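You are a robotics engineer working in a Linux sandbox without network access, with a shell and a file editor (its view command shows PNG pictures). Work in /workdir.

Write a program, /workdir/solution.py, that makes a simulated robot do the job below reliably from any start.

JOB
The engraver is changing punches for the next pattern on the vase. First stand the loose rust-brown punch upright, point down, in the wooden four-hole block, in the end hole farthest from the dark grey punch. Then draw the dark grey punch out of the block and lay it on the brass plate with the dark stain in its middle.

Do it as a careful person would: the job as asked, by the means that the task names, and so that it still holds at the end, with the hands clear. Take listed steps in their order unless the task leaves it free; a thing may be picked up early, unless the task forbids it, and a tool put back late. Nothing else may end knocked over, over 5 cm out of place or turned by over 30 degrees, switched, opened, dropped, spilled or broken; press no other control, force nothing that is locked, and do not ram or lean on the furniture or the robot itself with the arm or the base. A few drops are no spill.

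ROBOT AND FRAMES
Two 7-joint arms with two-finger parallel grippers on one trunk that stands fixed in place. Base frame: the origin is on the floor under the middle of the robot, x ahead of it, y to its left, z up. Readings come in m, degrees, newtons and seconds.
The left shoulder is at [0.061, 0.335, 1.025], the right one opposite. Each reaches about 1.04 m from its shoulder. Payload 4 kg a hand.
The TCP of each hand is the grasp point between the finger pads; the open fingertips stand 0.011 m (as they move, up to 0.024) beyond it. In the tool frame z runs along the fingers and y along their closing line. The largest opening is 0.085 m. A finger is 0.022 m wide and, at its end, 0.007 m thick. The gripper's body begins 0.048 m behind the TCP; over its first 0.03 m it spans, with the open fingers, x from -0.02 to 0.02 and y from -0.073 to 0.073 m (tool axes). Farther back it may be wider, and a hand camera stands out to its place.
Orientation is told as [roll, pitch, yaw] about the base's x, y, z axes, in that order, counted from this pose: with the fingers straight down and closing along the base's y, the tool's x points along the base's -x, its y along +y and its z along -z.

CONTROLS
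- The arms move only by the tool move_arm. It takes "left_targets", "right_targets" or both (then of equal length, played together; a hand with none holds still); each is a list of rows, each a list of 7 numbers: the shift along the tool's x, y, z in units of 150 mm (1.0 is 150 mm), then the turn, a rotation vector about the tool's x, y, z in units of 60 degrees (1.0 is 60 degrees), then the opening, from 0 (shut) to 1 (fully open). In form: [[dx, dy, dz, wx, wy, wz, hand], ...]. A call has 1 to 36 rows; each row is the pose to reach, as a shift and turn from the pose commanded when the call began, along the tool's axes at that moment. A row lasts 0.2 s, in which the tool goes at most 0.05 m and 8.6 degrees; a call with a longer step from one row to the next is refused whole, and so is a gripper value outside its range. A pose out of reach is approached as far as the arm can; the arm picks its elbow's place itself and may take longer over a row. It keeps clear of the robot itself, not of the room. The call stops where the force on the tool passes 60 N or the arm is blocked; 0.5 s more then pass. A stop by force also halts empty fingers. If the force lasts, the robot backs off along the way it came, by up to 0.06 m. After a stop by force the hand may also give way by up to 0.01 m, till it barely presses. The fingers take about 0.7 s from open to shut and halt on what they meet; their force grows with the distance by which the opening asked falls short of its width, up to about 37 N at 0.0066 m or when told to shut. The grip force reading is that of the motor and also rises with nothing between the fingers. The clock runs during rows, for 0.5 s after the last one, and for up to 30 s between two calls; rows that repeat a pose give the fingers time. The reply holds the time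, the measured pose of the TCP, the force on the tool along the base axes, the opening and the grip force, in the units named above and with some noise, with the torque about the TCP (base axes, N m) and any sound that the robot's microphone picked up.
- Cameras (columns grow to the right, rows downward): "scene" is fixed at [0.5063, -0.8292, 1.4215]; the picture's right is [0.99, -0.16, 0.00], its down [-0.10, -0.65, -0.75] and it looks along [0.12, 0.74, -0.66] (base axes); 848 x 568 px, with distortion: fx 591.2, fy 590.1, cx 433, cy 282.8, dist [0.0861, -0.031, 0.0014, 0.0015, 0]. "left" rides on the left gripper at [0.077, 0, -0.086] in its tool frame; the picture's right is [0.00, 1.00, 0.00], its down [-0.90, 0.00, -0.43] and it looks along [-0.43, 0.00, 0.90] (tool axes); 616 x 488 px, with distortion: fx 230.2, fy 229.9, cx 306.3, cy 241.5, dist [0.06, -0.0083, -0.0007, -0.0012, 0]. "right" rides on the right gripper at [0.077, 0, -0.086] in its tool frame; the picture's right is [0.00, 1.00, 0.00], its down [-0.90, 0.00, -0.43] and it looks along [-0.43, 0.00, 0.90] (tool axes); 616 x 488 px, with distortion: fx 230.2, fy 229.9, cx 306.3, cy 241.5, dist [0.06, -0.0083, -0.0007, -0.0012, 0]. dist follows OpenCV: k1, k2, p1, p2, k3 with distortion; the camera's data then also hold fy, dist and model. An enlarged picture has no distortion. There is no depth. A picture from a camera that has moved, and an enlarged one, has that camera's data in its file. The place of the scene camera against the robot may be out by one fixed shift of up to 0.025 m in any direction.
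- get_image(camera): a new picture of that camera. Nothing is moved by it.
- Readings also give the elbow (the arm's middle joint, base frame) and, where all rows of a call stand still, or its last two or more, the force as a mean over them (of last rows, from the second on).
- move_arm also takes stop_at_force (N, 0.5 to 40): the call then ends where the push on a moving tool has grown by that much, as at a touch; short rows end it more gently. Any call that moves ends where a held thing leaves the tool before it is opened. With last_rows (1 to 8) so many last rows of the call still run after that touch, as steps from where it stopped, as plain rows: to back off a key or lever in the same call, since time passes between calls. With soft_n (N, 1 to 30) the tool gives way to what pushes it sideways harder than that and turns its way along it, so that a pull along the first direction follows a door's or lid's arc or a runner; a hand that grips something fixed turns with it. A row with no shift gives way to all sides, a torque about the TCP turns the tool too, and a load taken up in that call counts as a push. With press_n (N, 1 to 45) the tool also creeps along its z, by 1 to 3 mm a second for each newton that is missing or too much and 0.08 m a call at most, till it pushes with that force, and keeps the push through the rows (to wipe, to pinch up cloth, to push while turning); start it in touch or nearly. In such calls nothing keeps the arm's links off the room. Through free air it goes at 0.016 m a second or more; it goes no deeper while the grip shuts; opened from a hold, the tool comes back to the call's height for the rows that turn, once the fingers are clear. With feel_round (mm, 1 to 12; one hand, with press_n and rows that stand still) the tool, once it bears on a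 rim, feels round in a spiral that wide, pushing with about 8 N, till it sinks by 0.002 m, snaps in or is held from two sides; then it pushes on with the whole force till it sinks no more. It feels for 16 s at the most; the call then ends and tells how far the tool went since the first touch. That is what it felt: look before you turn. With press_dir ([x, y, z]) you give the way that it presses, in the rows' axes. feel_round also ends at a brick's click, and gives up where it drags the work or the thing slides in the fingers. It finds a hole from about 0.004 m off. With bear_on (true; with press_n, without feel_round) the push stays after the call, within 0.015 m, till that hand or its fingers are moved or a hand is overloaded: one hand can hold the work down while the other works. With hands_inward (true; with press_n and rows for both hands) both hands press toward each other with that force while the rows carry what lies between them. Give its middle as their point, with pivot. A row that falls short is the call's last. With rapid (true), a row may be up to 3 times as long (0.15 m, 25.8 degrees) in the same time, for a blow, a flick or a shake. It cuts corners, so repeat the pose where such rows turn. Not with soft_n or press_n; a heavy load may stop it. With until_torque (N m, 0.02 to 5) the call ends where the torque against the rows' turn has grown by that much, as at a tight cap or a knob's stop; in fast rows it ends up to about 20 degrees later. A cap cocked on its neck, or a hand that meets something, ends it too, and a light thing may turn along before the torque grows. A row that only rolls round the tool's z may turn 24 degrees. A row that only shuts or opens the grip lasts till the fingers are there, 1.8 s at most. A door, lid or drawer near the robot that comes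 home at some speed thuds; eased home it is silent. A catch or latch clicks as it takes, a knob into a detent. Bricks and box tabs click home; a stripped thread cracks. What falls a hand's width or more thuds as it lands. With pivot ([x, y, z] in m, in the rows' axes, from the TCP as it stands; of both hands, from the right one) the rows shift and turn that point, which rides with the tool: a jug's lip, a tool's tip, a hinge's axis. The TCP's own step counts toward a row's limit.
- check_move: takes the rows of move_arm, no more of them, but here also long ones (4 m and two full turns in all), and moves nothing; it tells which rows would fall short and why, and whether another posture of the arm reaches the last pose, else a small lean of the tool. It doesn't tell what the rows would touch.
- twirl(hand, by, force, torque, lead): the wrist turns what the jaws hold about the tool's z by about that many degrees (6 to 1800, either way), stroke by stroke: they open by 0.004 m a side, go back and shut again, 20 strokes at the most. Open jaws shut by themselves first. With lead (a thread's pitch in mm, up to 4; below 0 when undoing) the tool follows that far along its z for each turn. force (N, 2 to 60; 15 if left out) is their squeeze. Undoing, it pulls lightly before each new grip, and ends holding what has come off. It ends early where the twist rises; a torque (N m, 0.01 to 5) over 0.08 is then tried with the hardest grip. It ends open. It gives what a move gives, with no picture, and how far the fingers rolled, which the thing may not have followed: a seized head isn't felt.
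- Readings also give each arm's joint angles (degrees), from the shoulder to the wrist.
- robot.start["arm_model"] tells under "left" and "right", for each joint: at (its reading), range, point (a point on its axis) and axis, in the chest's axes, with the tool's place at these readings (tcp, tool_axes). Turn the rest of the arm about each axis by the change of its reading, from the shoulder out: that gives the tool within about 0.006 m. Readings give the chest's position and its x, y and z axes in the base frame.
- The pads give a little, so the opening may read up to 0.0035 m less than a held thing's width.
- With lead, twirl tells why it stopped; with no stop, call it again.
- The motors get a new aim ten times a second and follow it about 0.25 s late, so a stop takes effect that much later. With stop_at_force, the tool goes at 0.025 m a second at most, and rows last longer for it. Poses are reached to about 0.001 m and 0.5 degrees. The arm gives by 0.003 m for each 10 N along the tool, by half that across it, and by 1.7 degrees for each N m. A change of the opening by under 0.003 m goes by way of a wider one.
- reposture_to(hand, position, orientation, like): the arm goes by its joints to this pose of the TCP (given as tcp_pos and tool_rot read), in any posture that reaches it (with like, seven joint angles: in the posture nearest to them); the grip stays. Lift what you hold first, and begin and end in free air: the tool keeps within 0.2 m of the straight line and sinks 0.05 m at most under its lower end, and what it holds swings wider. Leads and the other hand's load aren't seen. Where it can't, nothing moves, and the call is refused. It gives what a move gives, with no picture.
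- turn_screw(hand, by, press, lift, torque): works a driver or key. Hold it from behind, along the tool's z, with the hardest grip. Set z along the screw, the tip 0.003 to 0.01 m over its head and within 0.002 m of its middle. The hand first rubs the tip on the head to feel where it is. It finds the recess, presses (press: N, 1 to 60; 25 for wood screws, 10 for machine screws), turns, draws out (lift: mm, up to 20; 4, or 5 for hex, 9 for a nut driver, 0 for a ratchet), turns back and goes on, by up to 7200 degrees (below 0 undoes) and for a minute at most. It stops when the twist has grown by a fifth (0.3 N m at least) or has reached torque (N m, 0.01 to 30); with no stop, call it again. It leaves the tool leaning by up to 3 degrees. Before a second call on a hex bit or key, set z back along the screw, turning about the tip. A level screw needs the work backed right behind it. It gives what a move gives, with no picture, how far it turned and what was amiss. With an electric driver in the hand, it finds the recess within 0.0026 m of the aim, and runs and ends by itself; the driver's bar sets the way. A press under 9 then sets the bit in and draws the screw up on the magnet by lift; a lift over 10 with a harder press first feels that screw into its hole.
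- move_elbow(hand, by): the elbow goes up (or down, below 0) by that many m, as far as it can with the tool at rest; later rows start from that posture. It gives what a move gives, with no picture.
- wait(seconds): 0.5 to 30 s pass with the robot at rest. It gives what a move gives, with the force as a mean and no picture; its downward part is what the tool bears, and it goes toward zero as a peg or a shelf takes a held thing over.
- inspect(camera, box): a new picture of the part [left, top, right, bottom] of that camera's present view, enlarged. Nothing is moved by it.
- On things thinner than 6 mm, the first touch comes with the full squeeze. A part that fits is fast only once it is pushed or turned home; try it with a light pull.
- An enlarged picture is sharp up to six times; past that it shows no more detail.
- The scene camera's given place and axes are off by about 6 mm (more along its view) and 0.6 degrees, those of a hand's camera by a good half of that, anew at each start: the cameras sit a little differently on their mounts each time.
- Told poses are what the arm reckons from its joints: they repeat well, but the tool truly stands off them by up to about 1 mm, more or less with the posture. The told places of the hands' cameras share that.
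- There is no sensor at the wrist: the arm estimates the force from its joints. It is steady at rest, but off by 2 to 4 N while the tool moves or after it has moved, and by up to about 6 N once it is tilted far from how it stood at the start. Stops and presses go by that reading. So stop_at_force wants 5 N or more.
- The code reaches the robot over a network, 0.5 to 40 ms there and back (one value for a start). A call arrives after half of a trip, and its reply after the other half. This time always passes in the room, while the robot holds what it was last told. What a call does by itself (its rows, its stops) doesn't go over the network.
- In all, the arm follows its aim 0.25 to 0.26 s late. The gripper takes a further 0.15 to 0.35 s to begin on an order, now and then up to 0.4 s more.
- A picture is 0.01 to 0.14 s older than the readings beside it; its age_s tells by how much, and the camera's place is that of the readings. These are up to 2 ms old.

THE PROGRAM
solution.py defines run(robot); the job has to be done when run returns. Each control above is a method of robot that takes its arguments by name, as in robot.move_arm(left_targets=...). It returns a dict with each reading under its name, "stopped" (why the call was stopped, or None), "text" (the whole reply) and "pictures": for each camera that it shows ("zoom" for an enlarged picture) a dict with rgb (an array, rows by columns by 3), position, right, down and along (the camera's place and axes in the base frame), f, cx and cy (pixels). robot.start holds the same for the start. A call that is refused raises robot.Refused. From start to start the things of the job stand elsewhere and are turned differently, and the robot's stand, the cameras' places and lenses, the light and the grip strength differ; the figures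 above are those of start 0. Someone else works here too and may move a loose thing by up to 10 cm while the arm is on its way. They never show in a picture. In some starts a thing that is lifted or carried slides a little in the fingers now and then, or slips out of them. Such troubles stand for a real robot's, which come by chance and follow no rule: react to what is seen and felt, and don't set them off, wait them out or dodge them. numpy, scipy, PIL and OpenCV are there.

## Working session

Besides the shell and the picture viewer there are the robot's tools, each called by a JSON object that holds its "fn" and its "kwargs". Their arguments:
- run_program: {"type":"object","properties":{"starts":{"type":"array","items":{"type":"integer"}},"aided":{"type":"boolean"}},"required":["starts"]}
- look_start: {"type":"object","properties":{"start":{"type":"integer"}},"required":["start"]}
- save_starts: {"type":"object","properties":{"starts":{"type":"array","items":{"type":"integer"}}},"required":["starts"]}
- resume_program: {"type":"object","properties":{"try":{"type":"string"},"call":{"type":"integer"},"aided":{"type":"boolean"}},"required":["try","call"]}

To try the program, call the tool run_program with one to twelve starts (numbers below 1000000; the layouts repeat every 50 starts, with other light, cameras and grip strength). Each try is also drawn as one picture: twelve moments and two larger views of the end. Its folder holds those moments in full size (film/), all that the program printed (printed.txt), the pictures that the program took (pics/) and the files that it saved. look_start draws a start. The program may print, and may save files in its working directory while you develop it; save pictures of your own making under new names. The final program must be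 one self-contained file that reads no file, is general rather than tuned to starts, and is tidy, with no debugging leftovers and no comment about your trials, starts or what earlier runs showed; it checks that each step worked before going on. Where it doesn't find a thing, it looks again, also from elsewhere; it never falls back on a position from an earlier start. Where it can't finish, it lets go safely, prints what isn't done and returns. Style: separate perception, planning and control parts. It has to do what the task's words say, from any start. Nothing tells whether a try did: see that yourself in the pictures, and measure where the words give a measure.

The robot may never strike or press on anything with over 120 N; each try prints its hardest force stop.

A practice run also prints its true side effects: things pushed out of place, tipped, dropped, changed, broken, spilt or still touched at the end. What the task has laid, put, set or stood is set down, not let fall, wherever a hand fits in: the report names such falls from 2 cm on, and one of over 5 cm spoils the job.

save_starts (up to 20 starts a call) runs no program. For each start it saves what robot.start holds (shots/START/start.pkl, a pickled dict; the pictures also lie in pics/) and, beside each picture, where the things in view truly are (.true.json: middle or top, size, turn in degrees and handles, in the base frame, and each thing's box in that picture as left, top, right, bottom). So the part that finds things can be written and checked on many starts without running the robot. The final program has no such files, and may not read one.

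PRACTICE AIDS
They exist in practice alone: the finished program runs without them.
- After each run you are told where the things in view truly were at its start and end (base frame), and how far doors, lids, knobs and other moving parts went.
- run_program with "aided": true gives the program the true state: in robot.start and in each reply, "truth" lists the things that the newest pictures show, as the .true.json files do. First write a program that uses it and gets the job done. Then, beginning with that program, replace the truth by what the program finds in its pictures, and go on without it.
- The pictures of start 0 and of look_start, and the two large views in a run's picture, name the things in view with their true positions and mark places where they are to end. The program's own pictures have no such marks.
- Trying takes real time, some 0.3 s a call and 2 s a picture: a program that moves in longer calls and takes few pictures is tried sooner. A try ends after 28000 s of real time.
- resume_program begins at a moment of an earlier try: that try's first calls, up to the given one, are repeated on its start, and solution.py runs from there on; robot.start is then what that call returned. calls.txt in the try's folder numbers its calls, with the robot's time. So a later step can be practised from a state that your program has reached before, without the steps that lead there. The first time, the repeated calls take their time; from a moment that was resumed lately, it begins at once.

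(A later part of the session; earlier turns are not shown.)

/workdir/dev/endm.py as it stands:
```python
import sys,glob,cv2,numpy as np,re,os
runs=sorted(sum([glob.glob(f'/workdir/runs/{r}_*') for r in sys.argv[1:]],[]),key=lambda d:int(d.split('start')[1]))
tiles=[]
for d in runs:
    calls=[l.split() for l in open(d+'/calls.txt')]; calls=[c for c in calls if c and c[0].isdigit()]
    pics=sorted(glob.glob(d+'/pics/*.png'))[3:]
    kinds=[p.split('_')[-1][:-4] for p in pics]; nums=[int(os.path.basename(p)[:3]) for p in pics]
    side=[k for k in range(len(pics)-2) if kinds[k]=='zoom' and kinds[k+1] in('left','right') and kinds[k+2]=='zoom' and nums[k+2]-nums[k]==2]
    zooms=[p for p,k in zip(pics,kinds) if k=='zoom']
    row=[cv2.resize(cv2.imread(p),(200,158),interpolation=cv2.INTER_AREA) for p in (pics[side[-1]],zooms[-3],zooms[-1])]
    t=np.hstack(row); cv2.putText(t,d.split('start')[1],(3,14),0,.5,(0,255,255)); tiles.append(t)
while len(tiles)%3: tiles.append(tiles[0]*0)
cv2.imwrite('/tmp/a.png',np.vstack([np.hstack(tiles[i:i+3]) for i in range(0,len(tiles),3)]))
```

{"fn": "run_program", "kwargs": {"starts": [48,1509,98,130,5540,7785,21033,44110]}}

```text
start 48: the program ran to its end; ended at 162 s after 91 calls; force stops 0; side effects: none; picture: runs/031_start48/film.png
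truly, at the start (base frame, m): engraving punch middle [0.771, 0.257, 0.724], turned -91.0 degrees; punch block hole top [0.8, -0.06, 0.732], turned -90.0 degrees; dot punch middle [0.804, 0.06, 0.789], turned -90.0 degrees; tarnished brass plate middle [0.831, -0.369, 0.73], turned -120.0 degrees; punch block middle [0.8, 0.0, 0.746], turned -90.0 degrees
truly, at the end (base frame, m): engraving punch middle [0.804, -0.059, 0.789], turned -168.0 degrees; punch block hole top [0.8, -0.06, 0.732], turned -90.0 degrees; dot punch middle [0.83, -0.369, 0.728], turned 120.0 degrees; tarnished brass plate middle [0.831, -0.369, 0.73], turned -120.0 degrees; wooden beater middle [0.82, 0.42, 0.736], turned 0.0 degrees
Both punches are in place.

start 1509: the program ran to its end; ended at 166 s after 91 calls; force stops 0; side effects: none; picture: runs/031_start1509/film.png
truly, at the start (base frame, m): engraving punch middle [0.771, 0.307, 0.724], turned -91.0 degrees; punch block hole top [0.8, -0.01, 0.732], turned -90.0 degrees; dot punch middle [0.804, 0.11, 0.789], turned -90.0 degrees; tarnished brass plate middle [0.774, -0.397, 0.73], turned -1.0 degrees; punch block middle [0.8, 0.05, 0.746], turned -90.0 degrees
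truly, at the end (base frame, m): engraving punch middle [0.803, -0.009, 0.789], turned -168.0 degrees; punch block hole top [0.8, -0.01, 0.732], turned -90.0 degrees; dot punch middle [0.774, -0.396, 0.728], turned 135.0 degrees; tarnished brass plate middle [0.774, -0.397, 0.73], turned -1.0 degrees; wooden beater middle [0.82, 0.47, 0.736], turned 0.0 degrees
Both punches are in place.

start 98: the program ran to its end; ended at 174 s after 93 calls; force stops 0; side effects: none; picture: runs/031_start98/film.png
truly, at the start (base frame, m): engraving punch middle [0.771, 0.257, 0.724], turned -91.0 degrees; punch block hole top [0.8, -0.06, 0.732], turned -90.0 degrees; dot punch middle [0.804, 0.06, 0.789], turned -90.0 degrees; tarnished brass plate middle [0.831, -0.369, 0.73], turned -120.0 degrees; punch block middle [0.8, 0.0, 0.746], turned -90.0 degrees
truly, at the end (base frame, m): engraving punch middle [0.803, -0.06, 0.789], turned -168.0 degrees; punch block hole top [0.8, -0.06, 0.732], turned -90.0 degrees; dot punch middle [0.833, -0.368, 0.728], turned 120.0 degrees; tarnished brass plate middle [0.831, -0.369, 0.73], turned -120.0 degrees; wooden beater middle [0.82, 0.42, 0.736], turned 0.0 degrees
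Both punches are in place.

start 130: the program ran to its end; ended at 155 s after 88 calls; force stops 0; side effects: none; picture: runs/031_start130/film.png
truly, at the start (base frame, m): engraving punch middle [0.771, 0.257, 0.724], turned -91.0 degrees; punch block hole top [0.8, -0.06, 0.732], turned -90.0 degrees; dot punch middle [0.804, 0.06, 0.789], turned -90.0 degrees; tarnished brass plate middle [0.839, -0.271, 0.73], turned -4.0 degrees; punch block middle [0.8, 0.0, 0.746], turned -90.0 degrees
truly, at the end (base frame, m): engraving punch middle [0.804, -0.06, 0.789], turned -168.0 degrees; punch block hole top [0.8, -0.06, 0.732], turned -90.0 degrees; dot punch middle [0.839, -0.271, 0.728], turned 135.0 degrees; tarnished brass plate middle [0.839, -0.271, 0.73], turned -3.0 degrees; wooden beater middle [0.82, 0.42, 0.736], turned 0.0 degrees
Both punches are in place.

start 5540: the program ran to its end; ended at 168 s after 91 calls; force stops 0; side effects: none; picture: runs/031_start5540/film.png
truly, at the start (base frame, m): engraving punch middle [0.771, 0.257, 0.724], turned -91.0 degrees; punch block hole top [0.8, -0.06, 0.732], turned -90.0 degrees; dot punch middle [0.804, 0.06, 0.789], turned -90.0 degrees; tarnished brass plate middle [0.775, -0.282, 0.73], turned 177.0 degrees
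truly, at the end (base frame, m): engraving punch middle [0.804, -0.06, 0.789], turned -168.0 degrees; punch block hole top [0.8, -0.06, 0.732], turned -90.0 degrees; dot punch middle [0.78, -0.286, 0.728], turned 61.0 degrees; tarnished brass plate middle [0.775, -0.282, 0.73], turned 177.0 degrees; wooden beater middle [0.82, 0.42, 0.736], turned 0.0 degrees
Both punches are in place.

start 7785: the program ran to its end; ended at 165 s after 91 calls; force stops 0; side effects: none; picture: runs/031_start7785/film.png
truly, at the start (base frame, m): engraving punch middle [0.771, 0.257, 0.724], turned -91.0 degrees; punch block hole top [0.8, -0.06, 0.732], turned -90.0 degrees; dot punch middle [0.804, 0.06, 0.789], turned -90.0 degrees; tarnished brass plate middle [0.807, -0.367, 0.73], turned 165.0 degrees
truly, at the end (base frame, m): engraving punch middle [0.803, -0.06, 0.789], turned -168.0 degrees; punch block hole top [0.8, -0.06, 0.732], turned -90.0 degrees; dot punch middle [0.808, -0.366, 0.729], turned 136.0 degrees; tarnished brass plate middle [0.807, -0.367, 0.73], turned 165.0 degrees; wooden beater middle [0.82, 0.42, 0.736], turned 0.0 degrees
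Both punches are in place.

start 21033: the program ran to its end; ended at 168 s after 89 calls; force stops 0; side effects: none; picture: runs/031_start21033/film.png
truly, at the start (base frame, m): engraving punch middle [0.771, 0.257, 0.724], turned -91.0 degrees; punch block hole top [0.8, -0.06, 0.732], turned -90.0 degrees; dot punch middle [0.804, 0.06, 0.789], turned -90.0 degrees; tarnished brass plate middle [0.758, -0.287, 0.73], turned -93.0 degrees; punch block middle [0.8, 0.0, 0.746], turned -90.0 degrees
truly, at the end (base frame, m): engraving punch middle [0.804, -0.059, 0.789], turned -168.0 degrees; punch block hole top [0.8, -0.06, 0.732], turned -90.0 degrees; dot punch middle [0.758, -0.286, 0.728], turned 150.0 degrees; tarnished brass plate middle [0.758, -0.287, 0.73], turned -93.0 degrees; wooden beater middle [0.82, 0.42, 0.736], turned 0.0 degrees
Both punches are in place.

start 44110: the program ran to its end; ended at 166 s after 91 calls; force stops 0; side effects: none; picture: runs/031_start44110/film.png
truly, at the start (base frame, m): engraving punch middle [0.771, 0.257, 0.724], turned -91.0 degrees; punch block hole top [0.8, -0.06, 0.732], turned -90.0 degrees; dot punch middle [0.804, 0.06, 0.789], turned -90.0 degrees; tarnished brass plate middle [0.779, -0.33, 0.73], turned 153.0 degrees
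truly, at the end (base frame, m): engraving punch middle [0.804, -0.06, 0.789], turned -169.0 degrees; punch block hole top [0.8, -0.06, 0.732], turned -90.0 degrees; dot punch middle [0.779, -0.33, 0.728], turned 151.0 degrees; tarnished brass plate middle [0.779, -0.33, 0.73], turned 153.0 degrees; wooden beater middle [0.82, 0.42, 0.736], turned 0.0 degrees
Both punches are in place.
```

{"fn": "run_program", "kwargs": {"starts": [61202,172304,283417,394519,405622,516725,627828,738934,849041,950143,11246,322347]}}

```text
start 61202: the program ran to its end; ended at 156 s after 89 calls; force stops 0; side effects: none; picture: runs/032_start61202/film.png
truly, at the start (base frame, m): engraving punch middle [0.671, 0.257, 0.724], turned -91.0 degrees; punch block hole top [0.7, -0.06, 0.732], turned -90.0 degrees; dot punch middle [0.704, 0.06, 0.789], turned -90.0 degrees; tarnished brass plate middle [0.678, -0.33, 0.73], turned 54.0 degrees; punch block middle [0.7, 0.0, 0.746], turned -90.0 degrees
truly, at the end (base frame, m): engraving punch middle [0.704, -0.06, 0.789], turned -168.0 degrees; punch block hole top [0.7, -0.06, 0.732], turned -90.0 degrees; dot punch middle [0.678, -0.33, 0.728], turned 165.0 degrees; tarnished brass plate middle [0.678, -0.33, 0.73], turned 54.0 degrees; wooden beater middle [0.72, 0.42, 0.736], turned 0.0 degrees
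Both punches are in place.

start 172304: the program ran to its end; ended at 159 s after 96 calls; force stops 0; side effects: none; picture: runs/032_start172304/film.png
truly, at the start (base frame, m): engraving punch middle [0.671, 0.207, 0.724], turned -91.0 degrees; punch block hole top [0.7, -0.11, 0.732], turned -90.0 degrees; dot punch middle [0.704, 0.01, 0.789], turned -90.0 degrees; tarnished brass plate middle [0.631, -0.407, 0.73], turned 167.0 degrees; punch block middle [0.7, -0.05, 0.746], turned -90.0 degrees; wooden beater middle [0.72, 0.37, 0.736], turned 0.0 degrees; empty sachet middle [0.862, 0.153, 0.721], its own corners [[0.862, 0.191, 0.722], [0.855, 0.11, 0.721], [0.899, 0.161, 0.72], [0.899, 0.161, 0.72]], 100% lying open
truly, at the end (base frame, m): engraving punch middle [0.704, -0.11, 0.789], turned -168.0 degrees; punch block hole top [0.7, -0.11, 0.732], turned -90.0 degrees; dot punch middle [0.631, -0.407, 0.728], turned 165.0 degrees; tarnished brass plate middle [0.631, -0.407, 0.73], turned 167.0 degrees; wooden beater middle [0.72, 0.37, 0.736], turned 0.0 degrees
Both punches are in place.

start 283417: the program ran to its end; ended at 158 s after 91 calls; force stops 0; side effects: none; picture: runs/032_start283417/film.png
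truly, at the start (base frame, m): engraving punch middle [0.721, 0.257, 0.724], turned -91.0 degrees; punch block hole top [0.75, -0.06, 0.732], turned -90.0 degrees; dot punch middle [0.754, 0.06, 0.789], turned -90.0 degrees; tarnished brass plate middle [0.702, -0.232, 0.73], turned -3.0 degrees; punch block middle [0.75, 0.0, 0.746], turned -90.0 degrees; wooden beater middle [0.77, 0.42, 0.736], turned 0.0 degrees
truly, at the end (base frame, m): engraving punch middle [0.754, -0.06, 0.789], turned -168.0 degrees; punch block hole top [0.75, -0.06, 0.732], turned -90.0 degrees; dot punch middle [0.701, -0.234, 0.728], turned 166.0 degrees; tarnished brass plate middle [0.702, -0.232, 0.73], turned -3.0 degrees; wooden beater middle [0.77, 0.42, 0.736], turned 0.0 degrees
Both punches are in place.

start 394519: the program ran to its end; ended at 159 s after 90 calls; force stops 0; side effects: none; picture: runs/032_start394519/film.png
truly, at the start (base frame, m): engraving punch middle [0.671, 0.207, 0.724], turned -91.0 degrees; punch block hole top [0.7, -0.11, 0.732], turned -90.0 degrees; dot punch middle [0.704, 0.01, 0.789], turned -90.0 degrees; tarnished brass plate middle [0.708, -0.383, 0.73], turned -102.0 degrees; punch block middle [0.7, -0.05, 0.746], turned -90.0 degrees; wooden beater middle [0.72, 0.37, 0.736], turned 0.0 degrees; empty sachet middle [0.862, 0.153, 0.721], its own corners [[0.862, 0.191, 0.722], [0.855, 0.11, 0.721], [0.899, 0.161, 0.72], [0.899, 0.161, 0.72]], 100% lying open
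truly, at the end (base frame, m): engraving punch middle [0.704, -0.11, 0.789], turned -168.0 degrees; punch block hole top [0.7, -0.11, 0.732], turned -90.0 degrees; dot punch middle [0.707, -0.384, 0.728], turned 165.0 degrees; tarnished brass plate middle [0.708, -0.383, 0.73], turned -102.0 degrees; wooden beater middle [0.72, 0.37, 0.736], turned 0.0 degrees
Both punches are in place.

start 405622: the program ran to its end; ended at 157 s after 88 calls; force stops 0; side effects: none; picture: runs/032_start405622/film.png
truly, at the start (base frame, m): engraving punch middle [0.721, 0.207, 0.724], turned -91.0 degrees; punch block hole top [0.75, -0.11, 0.732], turned -90.0 degrees; dot punch middle [0.754, 0.01, 0.789], turned -90.0 degrees; tarnished brass plate middle [0.791, -0.295, 0.73], turned 82.0 degrees; wooden beater middle [0.77, 0.37, 0.736], turned 0.0 degrees; punch block middle [0.75, -0.05, 0.746], turned -90.0 degrees
truly, at the end (base frame, m): engraving punch middle [0.754, -0.11, 0.789], turned -168.0 degrees; punch block hole top [0.75, -0.11, 0.732], turned -90.0 degrees; dot punch middle [0.791, -0.294, 0.728], turned 151.0 degrees; tarnished brass plate middle [0.791, -0.295, 0.73], turned 82.0 degrees; wooden beater middle [0.77, 0.37, 0.736], turned 0.0 degrees
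Both punches are in place.

start 516725: the program ran to its end; ended at 162 s after 91 calls; force stops 0; side effects: none; picture: runs/032_start516725/film.png
truly, at the start (base frame, m): engraving punch middle [0.721, 0.307, 0.724], turned -91.0 degrees; punch block hole top [0.75, -0.01, 0.732], turned -90.0 degrees; dot punch middle [0.754, 0.11, 0.789], turned -90.0 degrees; tarnished brass plate middle [0.711, -0.191, 0.73], turned -24.0 degrees; punch block middle [0.75, 0.05, 0.746], turned -90.0 degrees
truly, at the end (base frame, m): engraving punch middle [0.753, -0.01, 0.789], turned -167.0 degrees; punch block hole top [0.75, -0.01, 0.732], turned -90.0 degrees; dot punch middle [0.712, -0.193, 0.729], turned 165.0 degrees; tarnished brass plate middle [0.711, -0.191, 0.73], turned -24.0 degrees; wooden beater middle [0.77, 0.47, 0.736], turned 0.0 degrees
Both punches are in place.

start 627828: the program ran to its end; ended at 172 s after 94 calls; force stops 0; side effects: none; picture: runs/032_start627828/film.png
truly, at the start (base frame, m): engraving punch middle [0.721, 0.207, 0.724], turned -91.0 degrees; punch block hole top [0.75, -0.11, 0.732], turned -90.0 degrees; dot punch middle [0.754, 0.01, 0.789], turned -90.0 degrees; tarnished brass plate middle [0.789, -0.383, 0.73], turned -158.0 degrees; punch block middle [0.75, -0.05, 0.746], turned -90.0 degrees; wooden beater middle [0.77, 0.37, 0.736], turned 0.0 degrees
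truly, at the end (base frame, m): engraving punch middle [0.754, -0.111, 0.789], turned -168.0 degrees; punch block hole top [0.75, -0.11, 0.732], turned -90.0 degrees; dot punch middle [0.789, -0.383, 0.728], turned 136.0 degrees; tarnished brass plate middle [0.789, -0.383, 0.73], turned -158.0 degrees; wooden beater middle [0.77, 0.37, 0.736], turned 0.0 degrees
Both punches are in place.

start 738934: the program ran to its end; ended at 167 s after 98 calls; force stops 0; side effects: none; picture: runs/032_start738934/film.png
truly, at the start (base frame, m): engraving punch middle [0.721, 0.307, 0.724], turned -91.0 degrees; punch block hole top [0.75, -0.01, 0.732], turned -90.0 degrees; dot punch middle [0.754, 0.11, 0.789], turned -90.0 degrees; tarnished brass plate middle [0.818, -0.174, 0.73], turned 0.0 degrees; punch block middle [0.75, 0.05, 0.746], turned -90.0 degrees; wooden beater middle [0.77, 0.47, 0.736], turned 0.0 degrees
truly, at the end (base frame, m): engraving punch middle [0.753, -0.01, 0.789], turned -168.0 degrees; punch block hole top [0.75, -0.01, 0.732], turned -90.0 degrees; dot punch middle [0.818, -0.173, 0.728], turned 135.0 degrees; tarnished brass plate middle [0.818, -0.174, 0.73], turned 0.0 degrees; wooden beater middle [0.77, 0.47, 0.736], turned 0.0 degrees
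Both punches are in place.

start 849041: the program ran to its end; ended at 156 s after 88 calls; force stops 0; side effects: none; picture: runs/032_start849041/film.png
truly, at the start (base frame, m): engraving punch middle [0.671, 0.257, 0.724], turned -91.0 degrees; punch block hole top [0.7, -0.06, 0.732], turned -90.0 degrees; dot punch middle [0.704, 0.06, 0.789], turned -90.0 degrees; tarnished brass plate middle [0.675, -0.38, 0.73], turned -63.0 degrees; punch block middle [0.7, 0.0, 0.746], turned -90.0 degrees; wooden beater middle [0.72, 0.42, 0.736], turned 0.0 degrees; empty sachet middle [0.862, 0.203, 0.721], its own corners [[0.862, 0.241, 0.722], [0.855, 0.16, 0.721], [0.899, 0.211, 0.72], [0.899, 0.211, 0.72]], 100% lying open
truly, at the end (base frame, m): engraving punch middle [0.704, -0.06, 0.789], turned -167.0 degrees; punch block hole top [0.7, -0.06, 0.732], turned -90.0 degrees; dot punch middle [0.674, -0.38, 0.728], turned 165.0 degrees; tarnished brass plate middle [0.675, -0.38, 0.73], turned -63.0 degrees; wooden beater middle [0.72, 0.42, 0.736], turned 0.0 degrees
Both punches are in place.

start 950143: the program ran to its end; ended at 157 s after 90 calls; force stops 0; side effects: none; picture: runs/032_start950143/film.png
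truly, at the start (base frame, m): engraving punch middle [0.721, 0.257, 0.724], turned -91.0 degrees; punch block hole top [0.75, -0.06, 0.732], turned -90.0 degrees; dot punch middle [0.754, 0.06, 0.789], turned -90.0 degrees; tarnished brass plate middle [0.777, -0.361, 0.73], turned -163.0 degrees; punch block middle [0.75, 0.0, 0.746], turned -90.0 degrees; wooden beater middle [0.77, 0.42, 0.736], turned 0.0 degrees
truly, at the end (base frame, m): engraving punch middle [0.753, -0.061, 0.789], turned -168.0 degrees; punch block hole top [0.75, -0.06, 0.732], turned -90.0 degrees; dot punch middle [0.777, -0.361, 0.728], turned 150.0 degrees; tarnished brass plate middle [0.777, -0.361, 0.73], turned -163.0 degrees; wooden beater middle [0.77, 0.42, 0.736], turned 0.0 degrees
Both punches are in place.

start 11246: the program ran to its end; ended at 162 s after 92 calls; force stops 0; side effects: none; picture: runs/032_start11246/film.png
truly, at the start (base frame, m): engraving punch middle [0.671, 0.307, 0.724], turned -91.0 degrees; punch block hole top [0.7, -0.01, 0.732], turned -90.0 degrees; dot punch middle [0.704, 0.11, 0.789], turned -90.0 degrees; tarnished brass plate middle [0.701, -0.403, 0.73], turned -63.0 degrees; punch block middle [0.7, 0.05, 0.746], turned -90.0 degrees; wooden beater middle [0.72, 0.47, 0.736], turned 0.0 degrees; empty sachet middle [0.862, 0.253, 0.721], its own corners [[0.862, 0.291, 0.722], [0.855, 0.21, 0.721], [0.899, 0.261, 0.72], [0.899, 0.261, 0.72]], 100% lying open
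truly, at the end (base frame, m): engraving punch middle [0.704, -0.01, 0.789], turned -168.0 degrees; punch block hole top [0.7, -0.01, 0.732], turned -90.0 degrees; dot punch middle [0.701, -0.403, 0.728], turned 166.0 degrees; tarnished brass plate middle [0.701, -0.403, 0.73], turned -63.0 degrees; wooden beater middle [0.72, 0.47, 0.736], turned 0.0 degrees
Both punches are in place.

start 322347: the program ran to its end; ended at 163 s after 91 calls; force stops 0; side effects: none; picture: runs/032_start322347/film.png
truly, at the start (base frame, m): engraving punch middle [0.721, 0.257, 0.724], turned -91.0 degrees; punch block hole top [0.75, -0.06, 0.732], turned -90.0 degrees; dot punch middle [0.754, 0.06, 0.789], turned -90.0 degrees; tarnished brass plate middle [0.689, -0.296, 0.73], turned 134.0 degrees; punch block middle [0.75, 0.0, 0.746], turned -90.0 degrees; wooden beater middle [0.77, 0.42, 0.736], turned 0.0 degrees
truly, at the end (base frame, m): engraving punch middle [0.753, -0.058, 0.789], turned -168.0 degrees; punch block hole top [0.75, -0.06, 0.732], turned -90.0 degrees; dot punch middle [0.688, -0.296, 0.729], turned 165.0 degrees; tarnished brass plate middle [0.689, -0.296, 0.73], turned 134.0 degrees; wooden beater middle [0.77, 0.42, 0.736], turned 0.0 degrees
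Both punches are in place.
```

```bash
cd /workdir; python3 dev/endm.py 031 032; md5sum solution.py dev/sol.py runs/032_start322347/solution.py; grep -n -E "_Spy|_scenario|pickle|open\(|truth" solution.py; cat runs/03[12]_*/printed.txt | sort | uniq -c
```

```text
6ef25b2c7ee85d9271759a30dcff14a0  solution.py
6ef25b2c7ee85d9271759a30dcff14a0  dev/sol.py
6ef25b2c7ee85d9271759a30dcff14a0  runs/032_start322347/solution.py
     20 Both punches are in place.
```

View /tmp/a.png

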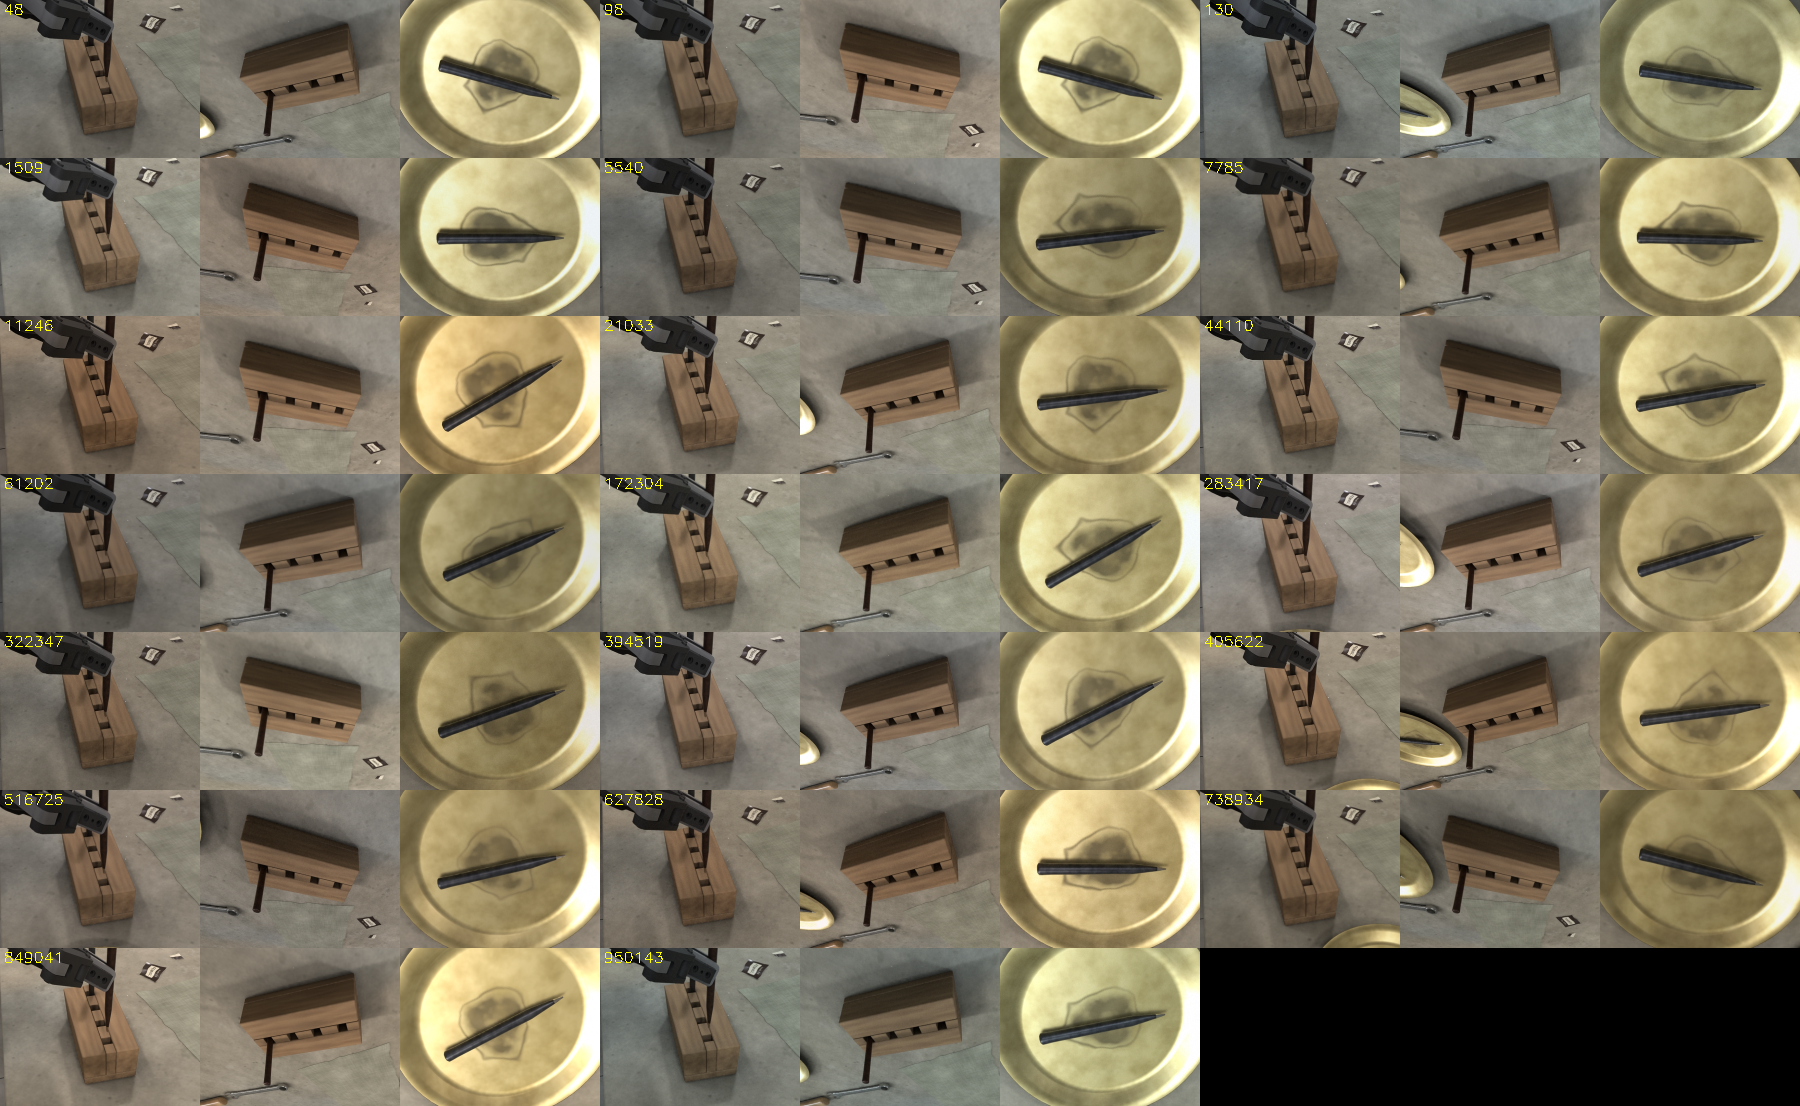

